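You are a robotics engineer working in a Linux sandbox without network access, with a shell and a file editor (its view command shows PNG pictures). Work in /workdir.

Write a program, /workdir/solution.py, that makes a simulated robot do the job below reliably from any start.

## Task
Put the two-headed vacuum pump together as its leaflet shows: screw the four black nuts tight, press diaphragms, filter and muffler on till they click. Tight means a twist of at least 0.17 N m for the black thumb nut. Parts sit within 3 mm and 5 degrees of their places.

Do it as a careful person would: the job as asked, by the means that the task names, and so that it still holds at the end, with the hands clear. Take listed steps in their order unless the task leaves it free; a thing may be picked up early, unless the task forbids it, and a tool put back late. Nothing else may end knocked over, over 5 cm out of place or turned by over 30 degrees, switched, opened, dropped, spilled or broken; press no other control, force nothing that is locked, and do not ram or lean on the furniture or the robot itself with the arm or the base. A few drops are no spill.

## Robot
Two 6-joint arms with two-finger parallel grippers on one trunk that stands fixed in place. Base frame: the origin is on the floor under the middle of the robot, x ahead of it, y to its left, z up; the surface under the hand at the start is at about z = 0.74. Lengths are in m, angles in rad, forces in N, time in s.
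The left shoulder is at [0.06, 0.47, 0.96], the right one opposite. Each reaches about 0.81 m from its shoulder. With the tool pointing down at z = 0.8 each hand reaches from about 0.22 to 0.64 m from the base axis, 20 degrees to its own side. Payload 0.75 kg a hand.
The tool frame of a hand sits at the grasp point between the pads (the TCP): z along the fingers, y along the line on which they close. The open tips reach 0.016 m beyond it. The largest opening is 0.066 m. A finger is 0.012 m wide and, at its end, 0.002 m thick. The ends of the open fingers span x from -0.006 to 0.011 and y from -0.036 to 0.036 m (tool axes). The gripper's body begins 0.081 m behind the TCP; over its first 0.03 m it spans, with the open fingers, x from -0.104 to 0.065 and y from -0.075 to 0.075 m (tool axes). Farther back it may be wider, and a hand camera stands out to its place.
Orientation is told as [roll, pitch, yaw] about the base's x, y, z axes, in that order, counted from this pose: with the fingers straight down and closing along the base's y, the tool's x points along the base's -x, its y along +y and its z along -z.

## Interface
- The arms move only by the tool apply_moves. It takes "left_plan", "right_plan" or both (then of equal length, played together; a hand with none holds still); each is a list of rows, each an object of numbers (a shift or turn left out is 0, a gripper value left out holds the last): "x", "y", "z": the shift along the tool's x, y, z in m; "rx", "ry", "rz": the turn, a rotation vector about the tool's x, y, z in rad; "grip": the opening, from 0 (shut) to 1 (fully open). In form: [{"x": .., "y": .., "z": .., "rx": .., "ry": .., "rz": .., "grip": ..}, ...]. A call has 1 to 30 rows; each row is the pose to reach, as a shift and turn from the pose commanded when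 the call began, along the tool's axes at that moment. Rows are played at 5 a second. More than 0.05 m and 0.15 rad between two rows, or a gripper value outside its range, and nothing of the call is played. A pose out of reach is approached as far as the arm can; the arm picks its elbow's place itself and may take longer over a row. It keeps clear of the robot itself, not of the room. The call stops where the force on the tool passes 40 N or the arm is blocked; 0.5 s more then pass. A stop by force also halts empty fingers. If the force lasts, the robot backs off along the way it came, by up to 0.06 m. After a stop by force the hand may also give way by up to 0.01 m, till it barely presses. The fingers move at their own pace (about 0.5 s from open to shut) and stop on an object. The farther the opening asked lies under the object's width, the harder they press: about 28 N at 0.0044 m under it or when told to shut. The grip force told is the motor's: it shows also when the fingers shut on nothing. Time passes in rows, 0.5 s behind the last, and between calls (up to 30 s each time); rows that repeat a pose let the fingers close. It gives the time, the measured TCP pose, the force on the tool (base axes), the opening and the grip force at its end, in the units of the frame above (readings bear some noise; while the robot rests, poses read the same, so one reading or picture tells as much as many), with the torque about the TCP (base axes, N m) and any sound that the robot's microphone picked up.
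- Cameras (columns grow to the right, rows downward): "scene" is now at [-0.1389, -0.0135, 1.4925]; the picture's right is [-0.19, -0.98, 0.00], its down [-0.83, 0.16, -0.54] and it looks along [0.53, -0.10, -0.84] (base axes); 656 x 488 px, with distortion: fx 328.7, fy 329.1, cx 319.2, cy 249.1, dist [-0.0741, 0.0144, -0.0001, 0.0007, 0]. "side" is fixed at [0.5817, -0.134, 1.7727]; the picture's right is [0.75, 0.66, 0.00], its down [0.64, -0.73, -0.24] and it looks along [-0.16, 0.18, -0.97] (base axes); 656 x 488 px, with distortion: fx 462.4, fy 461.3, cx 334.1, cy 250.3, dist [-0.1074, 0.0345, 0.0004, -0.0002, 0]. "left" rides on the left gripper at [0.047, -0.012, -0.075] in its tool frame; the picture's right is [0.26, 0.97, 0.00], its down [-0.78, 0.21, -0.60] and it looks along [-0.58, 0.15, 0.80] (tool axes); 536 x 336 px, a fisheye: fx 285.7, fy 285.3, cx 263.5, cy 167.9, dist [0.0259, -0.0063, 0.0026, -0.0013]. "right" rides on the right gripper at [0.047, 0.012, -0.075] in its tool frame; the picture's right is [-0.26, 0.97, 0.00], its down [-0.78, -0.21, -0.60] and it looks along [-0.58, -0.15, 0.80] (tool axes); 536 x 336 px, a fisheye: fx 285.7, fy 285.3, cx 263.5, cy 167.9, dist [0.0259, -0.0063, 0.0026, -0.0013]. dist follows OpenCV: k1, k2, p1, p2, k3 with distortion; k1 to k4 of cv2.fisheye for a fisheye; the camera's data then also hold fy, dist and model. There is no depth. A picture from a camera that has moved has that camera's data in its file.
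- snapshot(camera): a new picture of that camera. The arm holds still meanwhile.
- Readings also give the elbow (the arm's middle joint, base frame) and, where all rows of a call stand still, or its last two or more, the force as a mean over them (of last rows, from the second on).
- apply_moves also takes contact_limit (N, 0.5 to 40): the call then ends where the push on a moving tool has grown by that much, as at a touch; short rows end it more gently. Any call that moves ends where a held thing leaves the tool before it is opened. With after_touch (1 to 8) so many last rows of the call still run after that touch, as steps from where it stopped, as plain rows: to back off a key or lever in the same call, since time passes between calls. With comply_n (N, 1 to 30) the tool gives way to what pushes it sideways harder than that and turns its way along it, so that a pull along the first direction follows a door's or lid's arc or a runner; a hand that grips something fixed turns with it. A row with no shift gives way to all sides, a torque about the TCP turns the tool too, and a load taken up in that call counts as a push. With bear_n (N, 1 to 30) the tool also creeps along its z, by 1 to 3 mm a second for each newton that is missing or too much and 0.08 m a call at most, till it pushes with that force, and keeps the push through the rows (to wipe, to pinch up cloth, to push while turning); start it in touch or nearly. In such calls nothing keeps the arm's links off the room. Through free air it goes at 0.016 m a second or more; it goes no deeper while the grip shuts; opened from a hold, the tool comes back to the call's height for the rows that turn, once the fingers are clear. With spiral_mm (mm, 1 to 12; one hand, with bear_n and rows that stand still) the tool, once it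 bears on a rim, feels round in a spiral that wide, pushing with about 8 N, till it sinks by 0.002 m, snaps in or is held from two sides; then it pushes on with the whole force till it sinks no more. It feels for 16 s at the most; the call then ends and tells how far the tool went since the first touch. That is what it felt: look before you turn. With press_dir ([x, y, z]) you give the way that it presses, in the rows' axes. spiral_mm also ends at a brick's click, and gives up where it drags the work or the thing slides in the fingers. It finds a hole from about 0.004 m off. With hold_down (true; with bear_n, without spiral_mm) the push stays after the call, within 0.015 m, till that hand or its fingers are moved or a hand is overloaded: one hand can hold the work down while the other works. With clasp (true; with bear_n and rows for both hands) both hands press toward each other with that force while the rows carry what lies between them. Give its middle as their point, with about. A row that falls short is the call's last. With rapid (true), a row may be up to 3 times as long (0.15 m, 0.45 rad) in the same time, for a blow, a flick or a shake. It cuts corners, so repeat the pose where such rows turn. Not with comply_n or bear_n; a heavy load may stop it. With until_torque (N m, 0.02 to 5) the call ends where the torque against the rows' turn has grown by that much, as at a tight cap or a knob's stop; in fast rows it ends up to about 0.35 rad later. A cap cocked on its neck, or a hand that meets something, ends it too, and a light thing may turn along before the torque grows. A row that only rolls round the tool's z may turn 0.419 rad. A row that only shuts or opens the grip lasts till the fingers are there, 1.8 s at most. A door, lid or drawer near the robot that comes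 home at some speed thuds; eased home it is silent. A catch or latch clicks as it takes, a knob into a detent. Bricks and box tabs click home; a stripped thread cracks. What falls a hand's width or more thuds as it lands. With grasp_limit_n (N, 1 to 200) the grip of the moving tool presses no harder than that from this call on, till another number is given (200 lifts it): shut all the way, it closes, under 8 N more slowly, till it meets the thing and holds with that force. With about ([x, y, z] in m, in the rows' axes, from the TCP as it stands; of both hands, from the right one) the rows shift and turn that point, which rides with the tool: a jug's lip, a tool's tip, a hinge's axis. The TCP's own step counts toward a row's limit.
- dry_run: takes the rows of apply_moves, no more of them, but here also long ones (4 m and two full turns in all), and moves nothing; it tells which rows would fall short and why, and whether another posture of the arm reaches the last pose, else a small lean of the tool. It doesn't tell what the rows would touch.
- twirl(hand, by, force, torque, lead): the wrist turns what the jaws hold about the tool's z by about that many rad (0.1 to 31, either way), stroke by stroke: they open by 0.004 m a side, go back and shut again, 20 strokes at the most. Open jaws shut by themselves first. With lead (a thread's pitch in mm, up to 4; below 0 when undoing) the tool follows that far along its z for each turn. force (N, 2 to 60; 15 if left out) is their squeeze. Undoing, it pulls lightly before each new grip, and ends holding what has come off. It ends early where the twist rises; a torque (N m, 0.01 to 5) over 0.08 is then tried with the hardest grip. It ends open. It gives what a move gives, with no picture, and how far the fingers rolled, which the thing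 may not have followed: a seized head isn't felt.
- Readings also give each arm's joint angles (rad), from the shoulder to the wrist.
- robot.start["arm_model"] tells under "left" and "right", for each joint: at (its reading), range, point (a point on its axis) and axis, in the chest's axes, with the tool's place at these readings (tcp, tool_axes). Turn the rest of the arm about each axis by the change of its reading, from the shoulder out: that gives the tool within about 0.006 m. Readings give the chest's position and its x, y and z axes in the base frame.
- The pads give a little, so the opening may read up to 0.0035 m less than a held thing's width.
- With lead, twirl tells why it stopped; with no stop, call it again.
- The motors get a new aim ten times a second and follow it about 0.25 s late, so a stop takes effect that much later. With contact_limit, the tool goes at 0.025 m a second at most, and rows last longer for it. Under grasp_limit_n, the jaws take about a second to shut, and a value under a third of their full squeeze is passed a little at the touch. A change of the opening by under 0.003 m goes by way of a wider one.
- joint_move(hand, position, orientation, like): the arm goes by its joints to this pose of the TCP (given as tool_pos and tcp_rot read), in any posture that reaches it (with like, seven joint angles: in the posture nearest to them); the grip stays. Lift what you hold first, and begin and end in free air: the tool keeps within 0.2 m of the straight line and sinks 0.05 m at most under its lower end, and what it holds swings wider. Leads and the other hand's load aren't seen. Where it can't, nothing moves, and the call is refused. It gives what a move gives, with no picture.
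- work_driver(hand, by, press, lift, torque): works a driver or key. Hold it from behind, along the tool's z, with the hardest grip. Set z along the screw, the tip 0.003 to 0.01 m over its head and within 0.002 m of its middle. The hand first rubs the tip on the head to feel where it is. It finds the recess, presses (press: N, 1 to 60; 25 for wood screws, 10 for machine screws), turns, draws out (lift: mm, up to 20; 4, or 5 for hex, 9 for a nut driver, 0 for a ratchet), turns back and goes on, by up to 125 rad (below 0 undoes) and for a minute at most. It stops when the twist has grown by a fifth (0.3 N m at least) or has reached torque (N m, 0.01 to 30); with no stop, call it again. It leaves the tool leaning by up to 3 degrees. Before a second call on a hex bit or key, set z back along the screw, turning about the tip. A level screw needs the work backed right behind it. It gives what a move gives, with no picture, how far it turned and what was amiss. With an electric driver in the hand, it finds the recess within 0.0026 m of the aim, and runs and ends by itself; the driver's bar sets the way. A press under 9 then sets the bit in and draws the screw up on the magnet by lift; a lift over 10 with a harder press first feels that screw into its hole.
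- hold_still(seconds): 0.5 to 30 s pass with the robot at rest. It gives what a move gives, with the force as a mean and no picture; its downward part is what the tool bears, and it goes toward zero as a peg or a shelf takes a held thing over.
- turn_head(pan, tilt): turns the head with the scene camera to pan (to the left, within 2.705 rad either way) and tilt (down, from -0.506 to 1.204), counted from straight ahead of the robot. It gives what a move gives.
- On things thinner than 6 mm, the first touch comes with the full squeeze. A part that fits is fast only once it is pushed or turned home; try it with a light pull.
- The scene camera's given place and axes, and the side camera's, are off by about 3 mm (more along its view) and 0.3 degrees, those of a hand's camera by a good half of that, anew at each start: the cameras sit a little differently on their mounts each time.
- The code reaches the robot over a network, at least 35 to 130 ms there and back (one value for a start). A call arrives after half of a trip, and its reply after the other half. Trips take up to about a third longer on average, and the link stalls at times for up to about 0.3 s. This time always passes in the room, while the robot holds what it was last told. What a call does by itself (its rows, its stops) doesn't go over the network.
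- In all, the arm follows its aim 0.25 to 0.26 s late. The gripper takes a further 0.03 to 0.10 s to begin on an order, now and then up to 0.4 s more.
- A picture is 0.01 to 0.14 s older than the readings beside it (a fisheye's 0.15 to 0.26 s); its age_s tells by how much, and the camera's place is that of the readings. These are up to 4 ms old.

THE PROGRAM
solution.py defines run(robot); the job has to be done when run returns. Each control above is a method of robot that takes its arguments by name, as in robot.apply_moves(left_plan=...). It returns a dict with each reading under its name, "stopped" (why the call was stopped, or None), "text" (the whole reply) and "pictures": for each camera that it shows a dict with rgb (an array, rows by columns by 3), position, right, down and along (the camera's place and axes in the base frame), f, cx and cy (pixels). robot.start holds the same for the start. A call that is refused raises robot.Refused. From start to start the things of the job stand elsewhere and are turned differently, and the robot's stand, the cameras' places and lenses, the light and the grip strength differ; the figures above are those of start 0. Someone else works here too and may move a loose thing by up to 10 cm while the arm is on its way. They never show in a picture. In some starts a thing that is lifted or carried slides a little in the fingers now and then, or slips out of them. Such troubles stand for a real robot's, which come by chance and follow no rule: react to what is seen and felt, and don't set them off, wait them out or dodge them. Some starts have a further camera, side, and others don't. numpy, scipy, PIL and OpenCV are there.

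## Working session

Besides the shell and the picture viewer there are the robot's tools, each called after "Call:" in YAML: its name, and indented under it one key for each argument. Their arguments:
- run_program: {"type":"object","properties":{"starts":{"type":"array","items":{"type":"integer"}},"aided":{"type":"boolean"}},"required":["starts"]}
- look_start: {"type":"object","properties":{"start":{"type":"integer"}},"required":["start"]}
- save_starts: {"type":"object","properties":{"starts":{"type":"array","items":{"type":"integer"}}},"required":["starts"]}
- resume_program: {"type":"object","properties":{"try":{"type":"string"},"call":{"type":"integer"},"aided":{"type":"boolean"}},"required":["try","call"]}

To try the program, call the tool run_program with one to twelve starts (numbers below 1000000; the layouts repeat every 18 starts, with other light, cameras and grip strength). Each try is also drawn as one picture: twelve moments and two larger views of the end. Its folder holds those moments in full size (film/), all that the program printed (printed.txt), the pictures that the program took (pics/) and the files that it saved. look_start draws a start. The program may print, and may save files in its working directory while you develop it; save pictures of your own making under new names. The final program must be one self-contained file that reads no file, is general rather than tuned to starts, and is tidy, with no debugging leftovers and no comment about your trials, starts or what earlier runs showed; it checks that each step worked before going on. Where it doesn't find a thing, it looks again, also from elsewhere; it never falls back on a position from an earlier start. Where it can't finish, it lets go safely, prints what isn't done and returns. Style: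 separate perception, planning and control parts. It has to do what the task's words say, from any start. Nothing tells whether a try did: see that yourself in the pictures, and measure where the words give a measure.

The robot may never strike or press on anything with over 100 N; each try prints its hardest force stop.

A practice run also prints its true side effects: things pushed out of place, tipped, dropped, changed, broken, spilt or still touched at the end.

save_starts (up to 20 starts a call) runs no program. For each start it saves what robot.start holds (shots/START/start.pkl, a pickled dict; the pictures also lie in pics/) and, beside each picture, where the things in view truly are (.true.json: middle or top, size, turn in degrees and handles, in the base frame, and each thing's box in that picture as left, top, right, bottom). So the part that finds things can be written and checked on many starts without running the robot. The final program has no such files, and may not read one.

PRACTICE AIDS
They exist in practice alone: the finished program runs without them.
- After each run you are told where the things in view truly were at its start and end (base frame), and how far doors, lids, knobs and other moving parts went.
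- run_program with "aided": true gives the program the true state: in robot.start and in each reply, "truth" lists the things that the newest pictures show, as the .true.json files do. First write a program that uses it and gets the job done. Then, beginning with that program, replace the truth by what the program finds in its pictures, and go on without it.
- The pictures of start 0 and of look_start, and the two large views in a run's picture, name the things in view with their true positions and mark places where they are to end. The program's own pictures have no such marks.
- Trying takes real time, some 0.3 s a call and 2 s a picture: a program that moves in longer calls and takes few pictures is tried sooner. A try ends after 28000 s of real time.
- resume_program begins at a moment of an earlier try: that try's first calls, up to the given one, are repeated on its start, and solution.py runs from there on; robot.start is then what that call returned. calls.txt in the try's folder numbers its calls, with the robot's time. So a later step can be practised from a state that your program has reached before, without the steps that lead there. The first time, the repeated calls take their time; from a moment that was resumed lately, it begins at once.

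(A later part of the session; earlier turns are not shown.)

```bash
cd /workdir; cat src/f_control.py
```

```text
# ======================================================================
# Control: one arm
# ======================================================================

FULL_OPENING = 0.066
ROW_TIME = 0.2
STIFFNESS = np.array([90.0, 170.0, 350.0, 20.0, 50.0, 15.0])  # N m per rad that a joint trails its order


def eased(rows):
    """Shares of a move, row by row, with a soft start and end."""
    s = np.arange(1, rows + 1) / rows
    return s * s * (3 - 2 * s)


class Arm:
    """Moves one arm. Its joints stick and sag, so each is told to go farther by the lag that it shows.

    q: the joints as read. order: as last told, of which push is meant to press. adrift: that order is uncertain.
    twist: the torque that the hand bears about the upright, the joints' friction included.
    """

    def __init__(self, robot, side):
        self.robot, self.side = robot, side
        self.model = ArmModel(robot.start, side)
        self.tool, self.reading = Body(Pose()), None
        self.trim, self.push, self.burden, self.sounds = np.zeros((2, 6)), np.zeros(6), 0.0, ""
        self.take_in(robot.start)
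        self.first_picture, self.camera = robot.start["pictures"][side], None
        self.mount = self.reading.inv @ camera_pose(self.first_picture)
        self.order, self.adrift = self.q + self.lag(self.q).mean(0), True

    def take_in(self, reply):
        """Updates what is known of the arm from a reply; the tool's position refines the coarser joint readings."""
        value = {name: reply[f"{self.side}_{name}"] for name in
                 ("tool_pos", "tcp_rot", "joint angles", "grip_width", "wrist_torque")}
        reading = Pose(value["tool_pos"], Rotation.from_euler("xyz", value["tcp_rot"]).as_matrix() @ TOOL_DOWN)
        q = np.array(value["joint angles"])[JOINTS]
        pose, jacobian = self.model.forward(q)
        weight = np.repeat([3.0 / MM, 1.0], 3)
        slope = jacobian * weight[:, None]
        self.q = q + np.linalg.solve(slope.T @ slope + np.eye(6), slope.T @ (pose.step_to(reading) * weight))
        if self.reading is not None:
            self.model.fade(span(self.reading, reading))
        self.reading, self.opening, self.stopped = reading, value["grip_width"], reply.get("stopped")
        self.sounds += "".join(line for line in reply.get("text", "").splitlines() if line.startswith("heard"))
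        self.twist = value["wrist_torque"][2]
        self.tool.pose = reading.moved(self.model.offset(self.q)[0])

    def lag(self, q):
        """By how much the order leads each joint as it turns down (first row) and up (second row)."""
        rise = self.model.forward(q)[1][2]
        lever, sag = abs(rise[1]), rise * self.burden / STIFFNESS
        return self.trim + sag + 1e-3 * np.array([[-2.0, -17 - 54 * lever, -14.0, -2.0, -3.0, -2.0],
                                                  [2.3, 5 - 17 * lever, -1.0, 2.5, 2.0, 2.0]])

    def play(self, orders, opening=None, **options):
        """Sends joint orders as tool moves, with one opening for all or one each. Returns whether all were played."""
        rows, grips = [self.order], [None]
        longest = 3.0 if options.get("rapid") else 1.0
        for order, grip in zip(orders, np.broadcast_to(opening, len(orders))):
            step = self.model.forward(rows[-1])[0].step_to(self.model.forward(order)[0])
            count = int(max(np.linalg.norm(step[:3]) / 0.045, np.linalg.norm(step[3:]) / 0.13) / longest) + 1
            rows += list(np.linspace(rows[-1], order, count + 1)[1:])
            grips += [grip] * count
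        poses = [self.model.forward(q)[0] for q in rows]
        for first in range(0, len(rows) - 1, 30):
            plan = []
            for pose, grip in zip(poses[first + 1:first + 31], grips[first + 1:]):
                local = poses[first].inv @ pose
                plan.append(dict(zip(("x", "y", "z", "rx", "ry", "rz"), np.r_[local.p, turn_vector(local.R)].tolist())))
                if grip is not None:
                    plan[-1]["grip"] = float(np.clip(grip / FULL_OPENING, 0, 1))
            try:
                self.take_in(self.robot.apply_moves(**{self.side + "_plan": plan}, **options))
            except self.robot.Refused as refusal:
                raise Trouble(f"a move was refused ({refusal})") from refusal
            self.order = rows[first + len(plan)]
            if self.stopped or np.abs(self.order - self.q).max() > 0.3:
                self.order, self.push, self.adrift = self.q + np.clip(0, *self.lag(self.q)), np.zeros(6), True
                return False
        return True

    def follow(self, path, free=True, lead_in=0, rest=0, push=None, **options):
        """Takes the joints along a path of readings; with push, they are told to go farther by so much.

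        free: nothing is touched, so the miss tells of the lag. lead_in: rows that first take up the joints' slack.
        rest: rows that stand still at the end.
        """
        low, high = self.lag(self.q)
        share = np.clip((self.order - self.push - self.q - low) / (high - low), 0, 1)
        orders, before = [], self.q
        if lead_in:
            share = np.clip(share + (path[len(path) // 3] - before) / 0.7e-3, 0, 1)
            orders = [before + low + share * (high - low) + self.push] * lead_in
        if np.ndim(push) < 2:
            push = np.linspace(self.push, np.zeros(6) if push is None else push, len(path) + 1)[1:]
        for q, self.push in zip(path, push):
            share = np.clip(share + (q - before) / 0.7e-3, 0, 1)
            low, high = self.lag(q)
            orders.append(q + low + share * (high - low) + self.push)
            before = q
        done = self.play(orders + orders[-1:] * rest, **options)
        if done and free and not self.adrift:
            self.trim += 0.15 * np.clip(path[-1] - self.q, -0.005, 0.005) * np.array([share == 0, share == 1])
        return done

    def joints_for(self, pose, near=None):
        q = self.model.solve(pose, near)
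        if q is None:
            raise Trouble("a pose is out of reach")
        return q

    def glide(self, target, speed=0.08, **options):
        """Moves the tool along a straight line to a true pose."""
        start, goal = self.model.forward(self.q)[0], self.joints_for(target, self.q)
        step = start.step_to(self.model.forward(goal)[0])
        path = [self.q]
        for s in eased(int(span(self.tool.pose, target) / (speed * ROW_TIME)) + 1):
            q = self.model.solve(start.moved(s * step), path[-1], true=False)
            path.append(self.q + s * (goal - self.q) if q is None else q)
        return self.follow(path[1:], **options)

    def trace(self, poses, **options):
        """Moves the tool through these true poses, one a row."""
        path = [self.q]
        for pose in poses:
            path.append(self.joints_for(pose, path[-1]))
        return self.follow(path[1:], **options)

    def swing(self, target, **options):
        """Moves by the joints, through free air."""
        goal = self.joints_for(target)
        rows = max(np.linalg.norm(target.p - self.tool.pose.p) / 0.028, np.abs(goal - self.q).max() / 0.14)
        done = self.follow([self.q + s * (goal - self.q) for s in eased(int(rows) + 2)], free=False, **options)
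        return done and self.arrive(target)

    def fly(self, target, speed, **options):
        """Moves along a straight line, through free air."""
        return self.glide(target, speed, **options) and self.arrive(target)

    def arrive(self, target):
        """Ends a move through free air. A hand that is far off has lost track of its orders, and is anchored anew."""
        if self.adrift or np.linalg.norm(self.tool.pose.p - target.p) > 7 * MM:
            self.anchor(self.joints_for(target))
        return np.linalg.norm(self.tool.pose.p - target.p) < 0.03

    def anchor(self, q):
        """Gives the arm an absolute order, so that it is known again what the next rows start from."""
        order, self.adrift = q + self.lag(q).mean(0), True
        pose = self.model.forward(order)[0]
        angles = Rotation.from_matrix(pose.R @ TOOL_DOWN).as_euler("xyz")
        try:
            self.take_in(self.robot.joint_move(hand=self.side, position=pose.p.tolist(), orientation=angles.tolist(),
                                               like=np.insert(order, 2, 0.0).tolist()))
        except self.robot.Refused:
            return
        self.order, self.push, self.adrift = order, np.zeros(6), False

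    def jacobian(self, focus):
        """How the tool shifts at the point focus (in its own frame), and how it turns, with each joint."""
        jacobian = self.model.forward(self.q)[1]
        jacobian[:3] += np.cross(jacobian[3:].T, self.tool.pose.R @ focus).T
        return jacobian

    def miss(self, target, focus):
        """The step that would bring the tool to the target, taken at the point focus (in the tool's frame)."""
        return np.r_[target(focus) - self.tool.pose(focus), self.tool.pose.step_to(target)[3:]]

    def settle(self, target, tolerance, focus=PAD, tries=3):
        """Corrects the pose in small steps, by the light joints where they can do it."""
        for _ in range(tries):
            miss = self.miss(target, focus)
            if np.all(np.abs(miss) < tolerance):
                return True
            slope = self.jacobian(focus) / tolerance[:, None]
            for free in ([0, 3, 4, 5], [0, 1, 3, 4, 5], range(6)):
                step = np.zeros(6)
                step[free] = np.linalg.solve(slope[:, free].T @ slope[:, free] + np.eye(len(free)) / 0.03 ** 2,
                                             slope[:, free].T @ (miss / tolerance))
                if np.abs(miss / tolerance - slope @ step).max() < 0.6:
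                    break
            if not self.follow([self.q + step], rest=1):
                break
        return bool(np.all(np.abs(self.miss(target, focus)) < tolerance))

    def yielding(self, force):
        """How much farther the joints must be told to go for the fingertips to press with this force."""
        return self.jacobian(PAD)[:3].T @ force / STIFFNESS

    def press(self, force, rows=3):
        """Bears down with this force where the tool stands."""
        self.follow([self.q] * rows, free=False, rest=1, push=self.yielding(-force * UP))

    def feel_round(self, focus, centre, reach):
        """Keeps the push and rubs the point focus to and fro over a level patch round centre, by the lighter joints."""
        outward = level((0, 0, 0), self.model.heading(self.tool.pose.p))
        rows = np.arange(1, 29)
        along = np.sin(rows * np.pi / 2) * np.minimum(1, np.minimum(rows, 29 - rows) / 3)
        across = 1.5 * np.sin(rows * np.pi / 14)
        light = np.linalg.pinv(self.jacobian(focus)[:3] * [1, 0, 1, 0.5, 1, 0]) * np.array([[1, 0, 1, 0.5, 1, 0]]).T
        patch = outward(reach * np.column_stack([along, across, 0 * rows])) + (centre - self.tool.pose(focus)) * LEVEL
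        self.follow(self.q + patch @ light.T, free=False, rest=1, push=self.push)

    @property
    def clicked(self):
        """Whether a catch was heard to take, and not to let go since."""
        return self.sounds.rfind("snap") > self.sounds.rfind("pop")

    @property
    def empty(self):
        """Whether fingers that were told to shut have lost what they held."""
        return self.opening < 4 * MM or "left the tool" in (self.stopped or "")

    def grip(self, opening, **options):
        self.play([self.order], opening, **options)

    def view(self):
        """A new picture from the hand. The first one, taken with open fingers, also tells how the camera sits."""
        picture = self.robot.snapshot(camera=self.side)["pictures"][self.side]
        if self.camera is None:
            self.mount = find_mount([self.first_picture, picture], self.mount, self.opening)
            self.camera = Camera(picture, self.mount, self.tool)
        fingers = finger_mask(Lens(picture), self.mount, self.opening, picture["rgb"].shape[:2], 4)
        return View(picture, self.camera, fingers)

    def slack(self):
        return np.linalg.cholesky(self.model.offset(self.q)[1])

    def learn(self):
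        """Keeps what the last fit has told of the tool's true pose."""
        self.model.learn(self.q, self.reading.step_to(self.tool.pose), self.tool.spread)
```

```bash
cd /workdir; cat src/g_handling.py
```

```text
# ======================================================================
# Control: looking, carrying and laying down
# ======================================================================

# By how much the tool may miss a pose: three shifts and three turns.
POISED = np.array([2 * MM, 2 * MM, 4 * MM, 0.04, 0.04, 0.04])
ROUGH = np.array([1.5 * MM, 1.5 * MM, 1.5 * MM, 0.03, 0.03, 0.03])
CENTRED = np.array([0.7 * MM, 0.7 * MM, 1.5 * MM, 0.03, 0.03, 0.03])
FINE = np.array([0.6 * MM, 0.6 * MM, 2.0 * MM, 0.025, 0.025, 0.01])

HEAD_PLAY = np.array([10 * MM] * 3 + [0.015] * 3)

# Steps from which a poorly seen part is sought anew: one in the fingers, one on the drive, one on the mat.
SLIDES = np.outer([0, -3, -6, -9, -12, -16, 3], np.eye(6)[2]) * MM
LIFTS = np.outer([0, 3, 6, 10, 15, 20], np.eye(6)[2]) * MM
NUDGES = np.vstack([np.outer([0, 4, -4, 9, -9, 15, -15], np.eye(6)[0]), np.outer([4, -4, 8, -8], np.eye(6)[1])]) * MM


class Handler:
    """Looks, gets about, and takes parts up and puts them down, with one arm at a time."""

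    def __init__(self, robot):
        self.robot, self.bench = robot, Bench()
        self.arms = [Arm(robot, side) for side in ("left", "right")]
        self.models = [arm.model for arm in self.arms]
        self.busy, self.scene = None, None

    def look(self, arm, searches=NARROW, sweep=0.0, at=None):
        """Takes a picture from the hand and updates all that it shows; the part at is sought more widely."""
        view = arm.view()
        if sweep:
            sweep_aim(view, self.bench.items, arm.tool, sweep)
        self.bench.track(view, arm.tool, arm.slack(), searches)
        arm.learn()
        if self.bench.astray:
            self.bench.seek_drive(view, 0.03, 0.15)
        if at and at.support < 0.7:
            nudges = NUDGES @ np.kron(np.eye(2), at.place.R.T)
            refit(view, self.bench.items, at, SLIDES if at.parent is arm.tool else LIFTS if at.parent else nudges)
        self.bench.review(view)
        return view

    def overlook(self):
        """Looks over the whole bench from the head, with both arms out of the way."""
        self.use(None)
        picture = self.robot.snapshot(camera="scene")["pictures"]["scene"]
        self.scene = self.scene or Camera(picture, camera_pose(picture))
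        view = View(picture, self.scene)
        if self.bench.drive:
            self.bench.track(view, self.scene, np.diag(HEAD_PLAY), NARROW)
            if self.bench.astray:
                self.bench.seek_drive(view, 0.1, 0.4)
        self.bench.review(view)
        self.bench.map_ground(view)

    def get_ready(self):
        """Clears the head's view, finds the parts and learns both hands' true places."""
        for arm in self.arms:
            self.park(arm)
        for pan, tilt in ((0.0, 0.85), (0.2, 0.95), (-0.2, 0.75)):
            self.robot.turn_head(pan=pan, tilt=tilt)
            self.robot.hold_still(seconds=0.5)
            self.scene = None
            self.overlook()
            if self.bench.drive:
                break
        else:
            raise Trouble("the pump drive is not to be seen")
        for arm in reversed(self.arms):
            self.calibrate(arm)

    def calibrate(self, arm):
        """Looks at the drive from three sides, which tells how far the hand lies from where it is read."""
        self.use(arm)
        centre = self.bench.drive.pose.p
        for back, height, swing, tilt, sweep in ((0.17, 0.2, 0.0, 0.1, 0.12), (0.11, 0.16, -0.5, 0.4, 0.04),
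                                                 (0.11, 0.16, 0.5, 0.4, 0.04)):
            heading = arm.model.heading(centre) + swing
            self.travel(arm, leaning(level(centre, heading)([-back, 0, height]), heading, tilt))
            self.look(arm, WIDE, sweep)

    def find(self, kind):
        """The loose parts of this kind; where none is known, looks again from the head and from both hands."""
        if not self.bench.loose([kind]):
            self.overlook()
        for arm, side in zip(self.arms, (1, -1)):
            for x, y, heading, tilt in ((0.45, 0.2, -0.3, 0.1), (0.3, 0.12, -0.5, -0.1), (0.5, 0.18, -1.0, 0.5)):
                if not self.bench.loose([kind]):
                    self.use(arm)
                    self.travel(arm, leaning([x, side * y, TABLE + 0.2], side * heading, tilt))
                    self.look(arm, WIDE)
        return self.bench.loose([kind])

    def load(self, arm):
        return next((item for item in self.bench.items if item.parent is arm.tool), None)

    def travel(self, arm, target, opening=None):
        """Up, across and down to a pose."""
        load = self.load(arm)
        rise, over = plan_route(arm.model, arm.tool.pose, target, max(arm.opening, opening or 0), load,
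                                self.bench.others(load))
        direct = span(over, target) <= 3 * MM
        if not ((span(arm.tool.pose, rise) <= 3 * MM or arm.fly(rise, 0.12, free=False))
                and arm.swing(over, opening=opening, rest=int(direct)) and (direct or arm.fly(target, 0.1, rest=1))):
            self.check_grip(arm)
            raise Trouble("the hand was stopped on its way")

    def park(self, arm):
        if arm.tool.pose.p[2] < TABLE + 0.16:
            arm.glide(backed_off(arm.tool.pose, TABLE + 0.17 - arm.tool.pose.p[2]), 0.12, free=False)
        arm.swing(Pose([0.3, np.sign(arm.model.shoulder[1]) * 0.34, TABLE + 0.26], TOOL_DOWN), opening=FULL_OPENING)

    def use(self, arm):
        """Makes way for this arm, or for none."""
        if self.busy not in (arm, None):
            self.park(self.busy)
        self.busy = arm

    def arm_for(self, plan):
        self.use(self.arms[self.models.index(plan.model)])
        return self.busy

    def check_place(self, arm, item, expected, searches=NARROW):
        """Looks whether a part is still where the hand is going for it."""
        like = Likeness(self.look(arm, searches, at=item), item, self.bench.items)
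        belied = (item.edges > 20 and item.support < 0.35) or (like.seen > 0.4 and like.inside < 0.5)
        if belied and item in self.bench.loose():
            self.bench.items.remove(item)
        if item not in self.bench.items or span(expected, item.place) > 0.02:
            raise Trouble(f"the {item.kind.name} is no longer where it was")

    def close_in(self, arm, item, grip, opening):
        """Brings the open fingers round a part."""
        expected = item.place
        self.travel(arm, backed_off(expected @ grip, 0.04), opening)
        self.check_place(arm, item, expected, WIDE)
        arm.glide(backed_off(item.place @ grip, 0.014), 0.05, rest=1)
        self.check_place(arm, item, expected)
        arm.settle(backed_off(item.place @ grip, 0.014), POISED, tries=2)
        arm.glide((item.place @ grip).shifted(2 * MM * UP), 0.04, lead_in=1)
        arm.settle(item.place @ grip, ROUGH)
        self.check_place(arm, item, expected)
        arm.settle(item.place @ grip, CENTRED, tries=2)

    def take(self, arm, plan):
        """Grips a part, and checks its width between the pads."""
        item = plan.item
        self.close_in(arm, item, plan.grip, plan.hold.opening)
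        arm.grip(0.0)
        if abs(arm.opening + MM - plan.hold.width) > 3.5 * MM:
            raise Trouble(f"the fingers did not close on the {item.kind.name}")
        item.attach(arm.tool, HELD)
        arm.burden = item.kind.weight
        item.pose = item.pose.shifted([0, -item.pose(plan.hold.at)[1], 0])

    def check_grip(self, arm):
        load = self.load(arm)
        if load and arm.empty:
            self.bench.items.remove(load)
            arm.burden = 0.0
            raise Trouble(f"the {load.kind.name} slipped out of the fingers")

    def check_load(self, arm, plan, searches=NARROW):
        """Looks whether the part is still in the fingers, and how it sits there."""
        self.check_grip(arm)
        self.look(arm, searches, at=plan.item)

    def let_go(self, arm, plan, parent, play, push=0.0):
        arm.burden = 0.0
        arm.press(push, 2)
        arm.grip(plan.hold.opening)
        plan.item.attach(parent, play)

    def back_off(self, arm, item):
        arm.glide(backed_off(arm.tool.pose, 0.04), 0.07, free=False, lead_in=1, rest=1)
        return self.look(arm, at=item)

    def lay_down(self, arm, plan, goal):
        """Sets the held part on the mat and draws the hand back."""
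        item = plan.item
        self.travel(arm, goal.shifted(0.015 * UP) @ item.pose.inv)
        self.check_load(arm, plan, WIDE)
        arm.glide(goal.shifted(-2 * MM * UP) @ item.pose.inv, 0.04, free=False, lead_in=1, rest=1)
        self.let_go(arm, plan, None, LYING)
        item.pose = level([*item.pose.p[:2], TABLE], item.pose.yaw)
        self.back_off(arm, item)

    def rake(self, arm, plan):
        """Draws a part along with the far elbow of the held pipe, and lays the pipe back."""
        pipe, part, expected = plan.item, plan.part, plan.part.place

        def tool_at(shift):
            return plan.goal.shifted(part.place.p - expected.p + shift) @ pipe.pose.inv

        self.travel(arm, tool_at(HOVER * UP))
        self.check_load(arm, plan)
        self.check_place(arm, part, expected, WIDE)
        arm.settle(tool_at(HOVER * UP), POISED, pipe.pose(plan.hook))
        arm.glide(tool_at(0.0), 0.03, lead_in=1)
        arm.settle(tool_at(0.0), ROUGH, pipe.pose(plan.hook))
        end = tool_at(plan.pull)
        self.bench.items.remove(part)
        arm.glide(end, 0.03, free=False, lead_in=1)
        arm.glide(end.shifted(0.03 * UP - 0.005 * unit(plan.pull)), 0.05, lead_in=1, rest=1)
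        self.check_load(arm, plan)
        self.lay_down(arm, plan, plan.origin)

    def shift_drive(self, arm, plan):
        """Slides the drive over the mat."""
        drive = plan.item
        self.take(arm, plan)
        for _ in range(3):
            left = (plan.goal.p - drive.place.p) * LEVEL
            if np.linalg.norm(left) > 4 * MM:
                arm.glide(arm.tool.pose.shifted(left), 0.03, free=False, lead_in=1, rest=1,
                          push=arm.yielding(8 * unit(left)))
        self.let_go(arm, plan, None, GUESSED)
        drive.pose = level([*drive.pose.p[:2], TABLE], drive.pose.yaw)
        self.back_off(arm, drive)
        drive.play = STANDING

    def free_hand(self, plan):
        """After a step that failed: puts back what the hand holds, and draws it away."""
        arm = self.busy
        for _ in range(3):
            try:
                if self.load(arm):
                    return self.lay_down(arm, plan, plan.origin)
                arm.grip(max(arm.opening, plan.hold.opening))
                return self.back_off(arm, None)
            except Trouble as trouble:
                print(f"While letting go: {trouble}.")
        raise Trouble("the hand cannot be freed")
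```

```bash
cd /workdir; cat src/h_job.py; cat dev/devlog.py dev/summ.sh dev/x_skip.py dev/x_none.py
```

```text
# ======================================================================
# Control: the job
# ======================================================================

LIGHT_GRIP = 22 * MM
CLICK_FORCES = (4, 8, 13, 18)


class Turner:
    """A hand at work on one nut. heading is where it stands in its swing."""

    def __init__(self, arm, nut, strokes):
        self.arm, self.nut, self.strokes, self.heading = arm, nut, strokes, strokes.first

    def rows_to(self, heading, pace):
        start, self.heading = self.heading, heading
        return list(start + (heading - start) * eased(int(abs(heading - start) / pace) + 2))

    def stroke(self, first, last, grip, pace):
        """Swings the open fingers back to the heading first (unless None), shuts them to grip and turns on to last."""
        back = [] if first is None else [self.heading] + self.rows_to(first, 0.39)
        shut = [] if first is None else [first] * (1 if grip else 4)
        on = self.rows_to(last, pace)
        poses = [self.strokes.tool_at(self.nut, heading) for heading in back + shut + on]
        push = np.outer([0] * len(back + shut) + [1] * len(on), self.arm.yielding(-1.0 * UP))
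        opening = [NUT.holds[0].opening] * len(back) + [grip] * len(shut + on)
        if not self.arm.trace(poses, free=False, rapid=True, opening=opening, push=push):
            raise Trouble("the hand was stopped in turning a nut")

    def wring(self, grip):
        """One slow stroke in steps, since the twist rises and falls from flat to flat. Returns the twists read."""
        middle, swing = (self.strokes.first + self.strokes.last) / 2, min(self.strokes.width / 2, 0.45)
        twists = []
        for count, heading in enumerate(np.linspace(middle + swing, middle - swing, 7)[1:]):
            self.stroke(None if count else middle + swing, heading, grip, 0.08)
            twists.append(self.arm.twist)
        return twists


class Job(Handler):
    """Fits the parts in the leaflet's order. filled holds the part at each seat, done the seats that are finished."""

    def __init__(self, robot):
        super().__init__(robot)
        self.filled, self.done, self.plan = {}, [], None

    def enter(self, arm, plan, seat):
        """Brings the held part over what guides it, and lowers it till it is caught there. Returns where it belongs."""
        item, yaw = plan.item, plan.goal.yaw - self.bench.drive.pose.yaw

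        def goal():
            return self.bench.drive.pose @ seat.pose @ level((0, 0, 0), yaw)

        def tool_at(height):
            return goal().shifted(height * UP) @ item.pose.inv

        def caught():
            return arm.clicked or item.place.p[2] - goal().p[2] < seat.mouth - 2.5 * MM

        self.travel(arm, tool_at(seat.mouth + HOVER))
        for _ in range(4):
            self.check_load(arm, plan)
            item.play = HELD
            arm.glide(tool_at(seat.mouth + 4 * MM), 0.03, lead_in=1, rest=1)
            self.check_load(arm, plan, (4, 2))
            if self.bench.astray:
                raise Trouble("the pump drive is no longer where it was")
            arm.settle(tool_at(seat.mouth + 3 * MM), FINE, item.pose.p)
            arm.glide(tool_at(seat.mouth - 2.5 * MM), 0.015, free=False, lead_in=1)
            arm.press(3)
            for reach in (1.5 * MM, 3 * MM):
                if not caught():
                    arm.feel_round(item.pose.p, goal().p, reach)
            if caught():
                return goal()
            arm.press(0, 2)
            arm.glide(tool_at(seat.mouth + 9 * MM), 0.04, free=False, lead_in=1, rest=1)
            item.play = JOSTLED
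        raise Trouble(f"the {seat.name} does not go on")

    def press_home(self, arm, item, seat, goal):
        """Pushes the held part down its guide: till it rests, or ever harder till it clicks."""
        def home():
            return arm.clicked if seat.way == "clicked" else item.place.p[2] - goal.p[2] < 2 * MM

        for force in CLICK_FORCES if seat.way == "clicked" else (4, 7):
            if not home():
                arm.glide(goal @ item.pose.inv, 0.03, free=False, rest=1, push=arm.yielding(-force * UP))
        if not home():
            arm.press(6)
            arm.feel_round(item.pose.p, goal.p, 1.5 * MM)

    def mount(self, arm, plan, seat):
        """Puts the held part on at its seat, lets go and looks whether it has stayed. A nut is only set on."""
        item, arm.sounds = plan.item, ""
        goal = self.enter(arm, plan, seat)
        if seat.way == "screwed":
            goal = goal.shifted(THREAD * UP)
        else:
            self.press_home(arm, item, seat, goal)
        self.let_go(arm, plan, self.bench.drive, PLACED, 1.5)
        item.pose = self.bench.drive.pose.inv @ goal
        like = Likeness(self.back_off(arm, item), item, self.bench.items)
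        if not arm.clicked and item.support < 0.5 and like.seen > 0.3 and like.inside < 0.45:
            self.bench.items.remove(item)
            raise Trouble(f"the {seat.name} fell off")
        self.filled[seat] = item

    def fill(self, seat):
        """Gets a part to this seat, in as many carries as it takes."""
        place, failures = self.bench.drive.pose(seat.pose.p * [1, 3, 1]), 0
        for _ in range(12):
            parts = sorted(self.find(seat.kind), key=lambda item: np.linalg.norm(item.place.p - place))
            plans = (plan_fetch(self.bench, item, seat, self.models, detour=failures >= 2) for item in parts)
            plan = next(filter(None, plans), None)
            if plan is None:
                raise Trouble(f"no {seat.kind.name} is to be had for the {seat.name}")
            try:
                self.carry_out(plan, seat)
                failures = 0
            except Trouble as trouble:
                self.recover(seat, trouble)
                failures = (failures + 1) % 4
            if seat in self.filled:
                return
        raise Trouble(f"the {seat.name} could not be fitted")

    def recover(self, seat, trouble):
        """Frees the hand after a step that failed, and looks for what has been lost."""
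        print(f"{seat.name}: {trouble}; trying again.")
        if self.busy:
            self.free_hand(self.plan)
        if self.bench.missing() or self.bench.astray:
            self.overlook()

    def carry_out(self, plan, seat):
        """Does one planned carry."""
        arm, self.plan = self.arm_for(plan), plan
        if plan.item is self.bench.drive:
            return self.shift_drive(arm, plan)
        self.take(arm, plan)
        arm.glide(arm.tool.pose.shifted(0.015 * UP), 0.06, lead_in=1, rest=1)
        self.check_load(arm, plan)
        if isinstance(plan, Raking):
            self.rake(arm, plan)
        elif plan.is_relay:
            self.lay_down(arm, plan, plan.goal)
        else:
            self.mount(arm, plan, seat)

    def push_on(self, seat, touch):
        """Pushes a part down with the closed fingertips. Returns whether they find it at its seat."""
        item = self.filled[seat]
        plan = plan_push(self.bench, item, touch, self.models)
        if plan is None:
            return False
        arm = self.arm_for(plan)
        arm.sounds = ""

        def tool_at(height):
            return level([*item.place.p[:2], TABLE + seat.pose.p[2] + height], item.place.yaw) @ plan.grip

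        def home():
            return arm.clicked if seat.way == "clicked" else arm.tool.pose.p[2] - tool_at(0).p[2] < 1.5 * MM

        self.travel(arm, tool_at(seat.mouth + 0.015), 0.0)
        self.look(arm, at=item)
        arm.glide(tool_at(0), 0.02, free=False, lead_in=1)
        for force in CLICK_FORCES if seat.way == "clicked" else (4, 7):
            if force == 4 or not home():
                arm.press(force)
            if force < 10 and not home():
                arm.feel_round(PAD, tool_at(0)(PAD), 1.5 * MM)
        seated = home()
        self.back_off(arm, item)
        return seated

    def secure(self, seat):
        """Checks that a part which was laid or pressed on is at its seat, and else pushes it there."""
        item = self.filled[seat]
        seen = item.support > 0.6 and item.pose.p[2] - seat.pose.p[2] < 1.8 * MM and item.pose.lean < 0.04
        if self.busy.clicked if seat.way == "clicked" else seen:
            return
        for _ in range(2):
            if all([self.push_on(seat, touch) for touch in item.kind.touches]):
                return
        raise Trouble(f"the {seat.name} does not sit")

    def screw_down(self, seat):
        """Spins a nut down with a light grip, then turns it with the hardest till the fingers slip round it."""
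        nut = self.filled[seat]
        strokes = plan_strokes(self.bench, nut, seat, self.models)
        if strokes is None:
            raise Trouble(f"there is no room to turn the {seat.name}")
        arm, nut.play = self.arm_for(strokes), THREADED
        height = min(THREAD, nut.pose.p[2] - seat.pose.p[2] + MM)
        self.close_in(arm, nut, nut.place.inv @ strokes.tool_at(nut, strokes.first), NUT.holds[0].opening)
        turner = Turner(arm, nut, strokes)
        for count in range(strokes.needed(height)):
            turner.stroke(strokes.first, strokes.last, LIGHT_GRIP, 0.3)
            if count % 5 == 0:
                self.look(arm)
        idle, peaks = np.median(turner.wring(NUT.holds[0].opening)), []
        while len(peaks) < 3 or (len(peaks) < 8 and min(peaks[-2:]) < TIGHT):
            self.look(arm)
            peaks.append(max(turner.wring(0.0)) - idle)
        arm.grip(NUT.holds[0].opening)
        self.back_off(arm, nut)
        if min(peaks[-2:]) < TIGHT or nut.pose.p[2] - seat.pose.p[2] > 1.2 * MM:
            raise Trouble(f"the {seat.name} is not tight")

    def finish(self, seat):
        """Makes fast the part at this seat."""
        make_fast = self.screw_down if seat.way == "screwed" else self.secure
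        for _ in range(4):
            if seat not in self.filled:
                self.fill(seat)
            try:
                make_fast(seat)
            except Trouble as trouble:
                self.recover(seat, trouble)
            else:
                self.filled[seat].play = FITTED
                self.done.append(seat)
                return
        raise Trouble(f"the {seat.name} could not be made fast")

    def assemble(self):
        self.get_ready()
        for seat in SEATS:
            self.finish(seat)
        self.use(None)

    def give_up(self):
        """Puts down what is held, as far as that can be done, and clears the hands."""
        for step in (lambda: self.busy and self.free_hand(self.plan), lambda: self.use(None)):
            try:
                step()
            except (Trouble, self.robot.Refused) as trouble:
                print(f"While letting go: {trouble}.")


def run(robot):
    job = Job(robot)
    try:
        job.assemble()
    except (Trouble, robot.Refused) as trouble:
        print(f"Stopped: {trouble}.")
        job.give_up()
    left = [seat.name for seat in SEATS if seat not in job.done]
    print("Not done: " + ", ".join(left) + "." if left else "The pump is put together.")

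import io,traceback,builtins
def print(*a,**k):
    with open('log.txt','a') as f: builtins.print(*a,file=f)
    if a and str(a[0]).startswith(('Stopped','Not done','The pump','END')): builtins.print(*a)
class Spy:
    """counts calls, keeps replies"""
    def __init__(s,robot,n=0): s._r=robot; s.start=robot.start; s.Refused=robot.Refused; s.n=n; s.truth=robot.start.get('truth'); s.t=0; s.last=None; s.w0=time.time()
    def __getattr__(s,name):
        f=getattr(s._r,name)
        def call(**kw):
            r=f(**kw); s.n+=1
            if name!='snapshot':
                s.t=r['time_s']; s.last=r
                ex=[l for l in r['text'].split('\n') if l and not l.startswith(('time_s','left_','right_','chest','head','left joints','right joints','stops so far'))]
                if ex or r['stopped']: print(f'   ! call {s.n} t={s.t}',r['stopped'],ex)
            if r.get('truth'): s.truth=r['truth']
            return r
        return call
def things(job):
    T=job.robot.truth; return (T['things'] if isinstance(T,dict) else T) or []
def true_rel(job,item):
    T=things(job); D=[t for t in T if t['name']=='pump drive']; C=[t for t in T if t['name']==item.kind.name]
    if not D or not C: return ''
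    d=true_pose(D[0]); est=job.bench.drive.place.inv@item.place
    t=min(C,key=lambda t:np.linalg.norm((d.inv@true_pose(t)).p-est.p)); r=d.inv@true_pose(t)
    return f"TRUE {(r.p*1e3).round(0)} yaw {np.degrees(r.yaw):.0f} tilt {t['tilt']} h{(t['foot_top_z'][1]-t['foot_top_z'][0])*1e3:.0f}"
_take_in=Arm.take_in
def take_in(self,reply):
    _take_in(self,reply); self.wrench=np.r_[reply[self.side+'_force'],reply[self.side+'_wrist_torque']]; self.squeeze=reply[self.side+'_grip_force']
Arm.take_in=take_in
_look=Job.look
def look(self,arm,*a,**kw):
    JOB[0]=self
    b=arm.tool.pose; before=list(self.bench.items); t0=time.process_time()
    v=_look(self,arm,*a,**kw); n=self.robot.n; items=self.bench.items
    cv2.imwrite(f'v{n:04d}.jpg',overlay(v,items,1.5),[cv2.IMWRITE_JPEG_QUALITY,85])
    held=[i for i in items if i.parent is arm.tool or i.play is PLACED or i.play is THREADED]
    print(f' look v{n:04d} t{self.robot.t} {arm.side[0]} B{self.bench.backing():.2f} jump',mm6(b.step_to(arm.tool.pose)),' '.join(f'{i.kind.name.split()[-1][:4]}{i.edges}:{i.support:.1f}' for i in items if i.edges>25 and (i.support<.7 or i in held)),
          *[f'| grip {mm6(np.r_[i.pose.p,0,0,0])[:3] if i.parent is arm.tool else ""} at {mm6(Pose().step_to(self.bench.drive.place.inv@i.place))} {true_rel(self,i)}' for i in held],
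          *[f'| NEW {i.kind.name} {i.place.p[:2]*1e3}' for i in items if i not in before],*[f'| GONE {i.kind.name} {i.place.p[:2]*1e3}' for i in before if i not in items],flush=True)
    return v
Job.look=look
_overlook=Job.overlook
def overlook(self):
    _overlook(self); cv2.imwrite(f'v{self.robot.n:04d}.jpg',overlay(self.bench.overview,self.bench.items,2))
    print(f' overlook v{self.robot.n:04d}',[(i.kind.name[-6:],*(i.place.p[:2]*1e3).round().tolist()) for i in self.bench.items],'missing',[k.name for k in self.bench.missing()],flush=True)
Job.overlook=overlook
def spy_on(name):
    f=getattr(Arm,name)
    def g(self,*a,**k):
        r=f(self,*a,**k); job=JOB[0]; it=job.load(self)
        if it or name!='settle': print(f'    {name} c{job.robot.n}',(a[-1] if name=='feel_round' else a[0]) if name!='settle' else r,(job.bench.drive.place.inv(it.place.p if it else self.tool.pose(HEEL))*1e3).round(1),'F',self.wrench[:3].round())
        return r
    setattr(Arm,name,g)
JOB=[None]
for _n in ('press','feel_round','settle'): spy_on(_n)
_assemble=Job.assemble
_follow=Arm.follow
def follow(self,path,**kw):
    q0=self.q
    r=_follow(self,path,**kw)
    if VERBOSE[0]: print(f'    c{self.robot.n} {self.side[0]} n{len(path)} dq',((path[-1]-q0)*1e3).round(0),'miss',((path[-1]-self.q)*1e3).round(1),mm6(self.reading.step_to(self.model.forward(path[-1])[0]))[:3],'F',self.wrench,self.opening)
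    return r
Arm.follow=follow
VERBOSE=[0]
def named():
    g=globals(); D={id(v):('g',k) for k,v in g.items() if isinstance(v,(type,Kind,np.ndarray)) and getattr(v,'__module__',None) in (g['__name__'],None)}
    D.update({id(s):('s',s.name) for s in SEATS}); D.update({id(k.shape):('h',k.name) for k in KINDS.values()})
    return D
def checkpoint(job,tag):
    D=named()
    class P(pickle.Pickler):
        def persistent_id(s,o): return ('r',) if o is job.robot else D.get(id(o))
    n=job.robot.n
    with open(f'ck{n:04d}.pkl','wb') as f: P(f).dump((job,n))
    print(f'== CHECKPOINT {n} t{job.robot.t} cpu{time.process_time():.0f} wall{time.time()-job.robot.w0:.0f} {tag}',flush=True)
def restore(path,robot):
    class U(pickle.Unpickler):
        def persistent_load(s,i): return robot if i[0]=='r' else globals()[i[1]] if i[0]=='g' else KINDS[i[1]].shape if i[0]=='h' else [x for x in SEATS if x.name==i[1]][0]
    job,robot.n=U(open(path,'rb')).load()
    for arm in job.arms:
        if arm.side+'_tool_pos' in robot.start:
            arm.take_in(robot.start); arm.order=arm.q+arm.lag(arm.q).mean(0); arm.adrift=True; arm.push=np.zeros(6)
    return job
_carry=Job.carry_out
def carry_out(self,plan,seat):
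    checkpoint(self,f'{seat.name}: {plan.item.kind.name} from {(plan.item.place.p[:2]*1e3).round()} {"LR"[plan.model is self.arms[1].model]} cost {plan.cost:.0f} tilt {180-np.degrees(plan.grip.lean):.0f} hold {plan.item.kind.holds.index(plan.hold)} to {(plan.goal.p*1e3).round()}')
    return _carry(self,plan,seat)
Job.carry_out=carry_out
_screw=Job.screw_down
def screw_down(self,seat):
    checkpoint(self,'screw '+seat.name)
    if SCREW(seat): return _screw(self,seat)
Job.screw_down=screw_down
_secure=Job.secure
def secure(self,seat):
    checkpoint(self,'secure '+seat.name); return _secure(self,seat)
Job.secure=secure
_push=Job.push_on
def push_on(self,seat,touch):
    print('PUSH_ON',seat.name,touch.at); r=_push(self,seat,touch); print('PUSH_ON ->',r); return r
Job.push_on=push_on
def true_nut(job,nut):
    C=[t for t in things(job) if 'nut' in t['name']]
    return min(C,key=lambda t:np.linalg.norm(np.array(t['centre'])-nut.place.p)) if C else None
_tinit=Turner.__init__
def tinit(self,arm,nut,strokes):
    _tinit(self,arm,nut,strokes); t=true_nut(JOB[0],nut)
    if not hasattr(nut,'S'): nut.S=[t['yaw'] if t else 0,-2160.]
    print(f'  TURNER {arm.side[0]} width {np.degrees(strokes.width):.0f} tilt{180-np.degrees(strokes.grip.lean):.0f}')
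Turner.__init__=tinit
_stroke=Turner.stroke
def stroke(self,first,last,grip,pace):
    _stroke(self,first,last,grip,pace); arm,nut=self.arm,self.nut; t=true_nut(JOB[0],nut); S=nut.S
    if t: S[1]+=(S[0]-t['yaw']+90)%360-90; S[0]=t['yaw']
    if pace>.2: print(f'  stroke c{JOB[0].robot.n} g{grip*1e3:.0f} w{arm.opening*1e3:.1f} sq{arm.squeeze} twist {arm.twist:.2f} miss',mm6(arm.miss(self.strokes.tool_at(nut,last),PAD))[:3],'over',S[1],f'z{nut.pose.p[2]*1e3:.1f}',flush=True)
Turner.stroke=stroke
_wring=Turner.wring
def wring(self,grip):
    b=self.nut.S[1]; r=_wring(self,grip); print(f'  wring g{grip*1e3:.0f} sq{self.arm.squeeze}',np.round(r,2),'over',b,'->',self.nut.S[1],f'z{self.nut.pose.p[2]*1e3:.1f}',flush=True); return r
Turner.wring=wring
_seek=Bench.seek_drive
def seek_drive(self,view,*a):
    p,b=self.drive.pose,self.backing(); _seek(self,view,*a); print(f'  SEEK {b:.2f} -> {self.backing():.2f}',mm6(p.step_to(self.drive.pose)))
Bench.seek_drive=seek_drive
_run=run
def run(robot):
    robot=Spy(robot)
    if RESUME:
        job=restore(RESUME,robot); Job.__init__=lambda self,r:self.__dict__.update(job.__dict__)
    _run(robot)
    print('END calls',robot.n,'t',robot.t,'cpu',time.process_time())
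RESUME=None
SCREW=lambda seat:True
_anchor=Arm.anchor
def anchor(self,q):
    if JOB[0]: print(f'  ANCHOR c{JOB[0].robot.n} {self.side[0]} adrift{self.adrift} miss',mm6(self.reading.step_to(self.model.forward(q)[0]))[:3],f'st{self.model.stretch(self.reading):.3f}')
    _anchor(self,q)
Arm.anchor=anchor
_rake=Job.rake
def rake(self,arm,plan):
    print('  RAKE',plan.part.kind.name,(plan.part.place.p*1e3).round(),'pull',(plan.pull*1e3).round()); _rake(self,arm,plan)
    print('  RAKED',[(np.array(t['centre'][:2])*1e3).round() for t in things(self) if t['name']==plan.part.kind.name])
Job.rake=rake
_follow2=Arm.follow
def follow2(self,path,free=True,**kw):
    rec=dict(side=self.side,q0=self.q,o0=self.order,end=np.array(path[-1]),n=len(path),free=free,adrift=self.adrift,trim=self.trim.copy(),burden=self.burden,rest=kw.get('rest',0),lead=kw.get('lead_in',0),caller=sys._getframe(1).f_code.co_name)
    r=_follow2(self,path,free=free,**kw)
    rec.update(q=self.q,order=self.order,push=self.push,done=r,call=self.robot.n,lag=self.lag(self.q)-self.trim,J=self.model.forward(self.q)[1])
    with open('lag.pkl','ab') as f: pickle.dump(rec,f)
    return r
Arm.follow=follow2
_anchor2=Arm.anchor
def anchor2(self,q):
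    _anchor2(self,q)
    with open('lag.pkl','ab') as f: pickle.dump(dict(side=self.side,anchor=not self.adrift,call=self.robot.n),f)
Arm.anchor=anchor2
_check_place=Job.check_place
def check_place(self,arm,item,*a):
    L=Job.look; V=[]
    Job.look=lambda *x,**k:(V.append(L(*x,**k)),V[-1])[1]
    try: _check_place(self,arm,item,*a)
    finally:
        Job.look=L
        if V: l=Likeness(V[0],item,self.bench.items); print(f'    PLACE {item.kind.name.split()[-1]} {item.edges} {item.support:.2f} {l.seen:.2f} {l.inside:.2f} {l.around:.2f}')
Job.check_place=check_place
#!/bin/bash
# short story of a run
for r in "$@"; do echo "=== $r"; f=runs/$r/log.txt; [ -f $f ] || f=runs/$r/printed.txt
grep -E "again|Stopped|Not done|put together|PUSH_ON|SEEK|RAKE|ANCHOR|GONE|NEW|wring|TURNER|While|  ! call|Error|Trace|SLID" $f | grep -v "heard: snap'\]$" | sed -E 's/ jump \[[^]]*\]//; s/; the commanded pose.*//; s/\(the readings.*//' | cut -c1-${W:-190}; done
SCREW=lambda seat:seat.name=='far right nut'
SCREW=lambda seat:False
```

```bash
cd /workdir; grep -n -E "CHECKPOINT|again|PLACE head|overlook|look v" runs/038_start57/log.txt | sed -n '/blue head/,$p' | cut -c1-230 | head -70
```

```text
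108:== CHECKPOINT 201 t274.2 cpu32 wall492 blue head: blue pump head from [ 508. -326.] R cost 13 tilt 8 hold 0 to [355. -20. 740.]
109: look v0204 t282.7 r B0.75 jump [ 0.3 -0.4 -0.4 -0.   0.1 -0. ] 
110:    PLACE head 234 0.93 0.76 0.98 1.00
111: look v0206 t284.2 r B0.75 jump [ 0.3  0.  -0.9 -0.  -0.1 -0. ] 
112:    PLACE head 296 0.89 0.79 0.98 1.00
113: look v0209 t286.4 r B0.75 jump [-0.2 -0.1 -0.3 -0.1  0.1 -0. ] 
114:    PLACE head 328 0.85 0.82 0.98 1.00
115: look v0213 t289.8 r B0.75 jump [ 0.1  0.1 -0.   0.   0.   0. ] head289:0.8 | grip [ 6.7 -0.3 20.5] at [ -29.7 -301.1   15.5   -0.     0.1  -12.8] 
116: look v0217 t297.0 r B0.73 jump [-0.1  0.3  0.5  0.1 -0.2  0.1] plat29:0.6 head289:0.8 | grip [ 6.6 -0.3 20.4] at [-181.     7.    21.8    0.8   -1.5   25. ] TRUE [-181.    7.   20.] yaw 25 tilt 2 h29
118: look v0222 t303.0 r B0.84 jump [ 0.  -0.1  0.1  0.   0.1 -0.1] head187:0.2 pipe154:0.1
119:== CHECKPOINT 222 t303.0 cpu34 wall543 blue head: blue pump head from [359. -12.] L cost 6 tilt 28 hold 0 to [537.  46. 816.]
120: look v0227 t313.4 l B0.67 jump [-0.6 -0.7  0.7 -0.  -0.2 -0. ] plat178:0.5 head193:0.2 pipe177:0.1
121:    PLACE head 193 0.25 0.59 0.93 0.60
122:blue head: the blue pump head is no longer where it was; trying again.
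123: look v0230 t316.1 l B0.79 jump [-0.   0.   0.2 -0.1 -0.   0. ] pipe173:0.2
124: overlook v0233 [(' drive', 537.0, -24.0), (' plate', 537.0, -94.0), (' plate', 537.0, 46.0), ('p head', 537.0, -94.0), ('phragm', 537.0, -95.0), ('phragm', 538.0, 47.0), ('filter', 627.0, -326.0), ('uffler', 628.0, 253.0), ('
125:== CHECKPOINT 233 t321.4 cpu36 wall569 blue head: blue pump head from [362. -15.] L cost 6 tilt 28 hold 0 to [537.  46. 816.]
126: look v0236 t327.3 l B0.65 jump [-0.4 -0.7  0.6 -0.1 -0.3 -0.1] plat173:0.4 head236:0.3
127:    PLACE head 236 0.25 0.68 0.93 0.55
128:blue head: the blue pump head is no longer where it was; trying again.
129: look v0239 t330.0 l B0.77 jump [-0.1 -0.1  0.  -0.   0.1  0. ] 
130: overlook v0242 [(' drive', 538.0, -24.0), (' plate', 537.0, -94.0), (' plate', 537.0, 46.0), ('p head', 538.0, -94.0), ('phragm', 537.0, -95.0), ('phragm', 538.0, 47.0), ('filter', 627.0, -326.0), ('uffler', 628.0, 253.0), ('
131:== CHECKPOINT 242 t335.3 cpu50 wall598 blue head: blue pump head from [363. -15.] L cost 14 tilt 8 hold 0 to [325. -20. 740.]
132: look v0245 t353.2 l B0.74 jump [-0.1 -0.9  0.9 -0.1 -0.3 -0. ] plat136:0.7 head236:0.3
133:    PLACE head 236 0.29 0.76 0.92 0.52
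134:blue head: the blue pump head is no longer where it was; trying again.
135: look v0248 t356.3 l B0.82 jump [ 0.1  0.3  0.1 -0.1  0.1  0. ] 
136: overlook v0251 [(' drive', 538.0, -24.0), (' plate', 537.0, -94.0), (' plate', 537.0, 46.0), ('p head', 537.0, -94.0), ('phragm', 537.0, -95.0), ('phragm', 538.0, 47.0), ('filter', 627.0, -326.0), ('uffler', 629.0, 253.0), ('
137:== CHECKPOINT 251 t361.6 cpu65 wall641 blue head: blue pump head from [363. -14.] L cost 14 tilt 8 hold 0 to [325. -20. 740.]
138: look v0254 t380.9 l B0.78 jump [-0.1 -0.1  0.2  0.1  0.   0. ] head236:0.3
139:    PLACE head 236 0.29 0.76 0.94 0.52
140:blue head: the blue pump head is no longer where it was; trying again.
141: look v0257 t383.9 l B0.87 jump [-0.1 -0.1  0.  -0.1  0.1 -0.1] 
142: overlook v0260 [(' drive', 538.0, -24.0), (' plate', 537.0, -94.0), (' plate', 537.0, 46.0), ('p head', 538.0, -94.0), ('phragm', 537.0, -95.0), ('phragm', 538.0, 47.0), ('filter', 627.0, -326.0), ('uffler', 628.0, 253.0), ('
143:== CHECKPOINT 260 t389.2 cpu68 wall669 blue head: blue pump head from [363. -14.] L cost 6 tilt 28 hold 0 to [538.  46. 816.]
144: look v0263 t395.7 l B0.64 jump [-0.4 -0.3 -0.1  0.  -0.1 -0. ] plat179:0.4 head235:0.2
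145:    PLACE head 235 0.22 0.69 0.94 0.54
146:blue head: the blue pump head is no longer where it was; trying again.
147: look v0266 t398.4 l B0.81 jump [ 0.3  0.1  0.4 -0.   0.   0.1] 
148: overlook v0269 [(' drive', 538.0, -24.0), (' plate', 537.0, -94.0), (' plate', 537.0, 46.0), ('p head', 538.0, -94.0), ('phragm', 537.0, -95.0), ('phragm', 538.0, 47.0), ('filter', 627.0, -326.0), ('uffler', 628.0, 253.0), ('
149:== CHECKPOINT 269 t403.6 cpu70 wall689 blue head: blue pump head from [363. -14.] L cost 6 tilt 28 hold 0 to [538.  46. 816.]
150: look v0272 t410.1 l B0.71 jump [-0.3 -0.3  0.6  0.1 -0.1 -0. ] plat179:0.6 head236:0.3
151:    PLACE head 236 0.26 0.68 0.93 0.53
152:blue head: the blue pump head is no longer where it was; trying again.
153: look v0275 t413.0 l B0.78 jump [ 0.  -0.  -0.1 -0.   0.1  0. ] 
154: overlook v0278 [(' drive', 538.0, -24.0), (' plate', 537.0, -94.0), (' plate', 537.0, 46.0), ('p head', 538.0, -94.0), ('phragm', 537.0, -95.0), ('phragm', 538.0, 47.0), ('filter', 627.0, -326.0), ('uffler', 628.0, 253.0), ('
155:== CHECKPOINT 278 t418.4 cpu84 wall722 blue head: blue pump head from [363. -14.] L cost 15 tilt 8 hold 0 to [340.   0. 740.]
156: look v0281 t436.0 l B0.79 jump [ 0.1 -0.3  0.6 -0.  -0.1 -0. ] head235:0.3
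157:    PLACE head 235 0.29 0.76 0.94 0.52
158:blue head: the blue pump head is no longer where it was; trying again.
159: look v0284 t439.1 l B0.83 jump [ 0.   0.2 -0.2 -0.1  0.2 -0. ] 
160: overlook v0287 [(' drive', 538.0, -24.0), (' plate', 538.0, -94.0), (' plate', 537.0, 46.0), ('p head', 538.0, -94.0), ('phragm', 538.0, -95.0), ('phragm', 538.0, 47.0), ('filter', 627.0, -326.0), ('uffler', 628.0, 253.0), ('
161:== CHECKPOINT 287 t444.2 cpu102 wall766 blue head: blue pump head from [363. -14.] L cost 15 tilt 8 hold 0 to [340.   0. 740.]
162: look v0290 t465.9 l B0.75 jump [ 0.1 -0.6  1.4 -0.1 -0.4 -0. ] head231:0.2
163:    PLACE head 231 0.24 0.76 0.93 0.52
164:blue head: the blue pump head is no longer where it was; trying again.
165: look v0293 t468.9 l B0.84 jump [-0.2  0.2 -0.3 -0.   0.3 -0. ] 
166: overlook v0296 [(' drive', 538.0, -24.0), (' plate', 538.0, -94.0), (' plate', 537.0, 46.0), ('p head', 538.0, -94.0), ('phragm', 538.0, -95.0), ('phragm', 538.0, 47.0), ('filter', 627.0, -326.0), ('uffler', 629.0, 253.0), ('
167:== CHECKPOINT 296 t474.0 cpu105 wall795 blue head: blue pump head from [363. -14.] L cost 6 tilt 28 hold 0 to [538.  47. 816.]
168: look v0299 t480.5 l B0.70 jump [ 0.2 -0.7  1.8 -0.  -0.4 -0.1] plat179:0.6 head238:0.3
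169:    PLACE head 238 0.26 0.66 0.94 0.52
170:blue head: the blue pump head is no longer where it was; trying again.
171: look v0302 t483.5 l B0.80 jump [-0.2  0.3 -0.8  0.   0.3  0.1] 
172: overlook v0305 [(' drive', 538.0, -24.0), (' plate', 538.0, -94.0), (' plate', 537.0, 46.0), ('p head', 538.0, -94.0), ('phragm', 538.0, -95.0), ('phragm', 538.0, 47.0), ('filter', 627.0, -326.0), ('uffler', 629.0, 253.0), ('
173:== CHECKPOINT 305 t488.6 cpu107 wall814 blue head: blue pump head from [363. -14.] L cost 6 tilt 28 hold 0 to [538.  47. 816.]
174: look v0308 t494.8 l B0.68 jump [-0.5 -0.2  0.3  0.1  0.1 -0. ] plat180:0.5 head234:0.2
175:    PLACE head 234 0.24 0.65 0.94 0.51
176:blue head: the blue pump head is no longer where it was; trying again.
177: look v0311 t497.7 l B0.82 jump [ 0.3  0.2 -0.1 -0.   0.1  0.1] 
178: overlook v0314 [(' drive', 538.0, -24.0), (' plate', 538.0, -94.0), (' plate', 537.0, 46.0), ('p head', 538.0, -94.0), ('phragm', 538.0, -95.0), ('phragm', 538.0, 47.0), ('filter', 627.0, -326.0), ('uffler', 628.0, 253.0), ('
```

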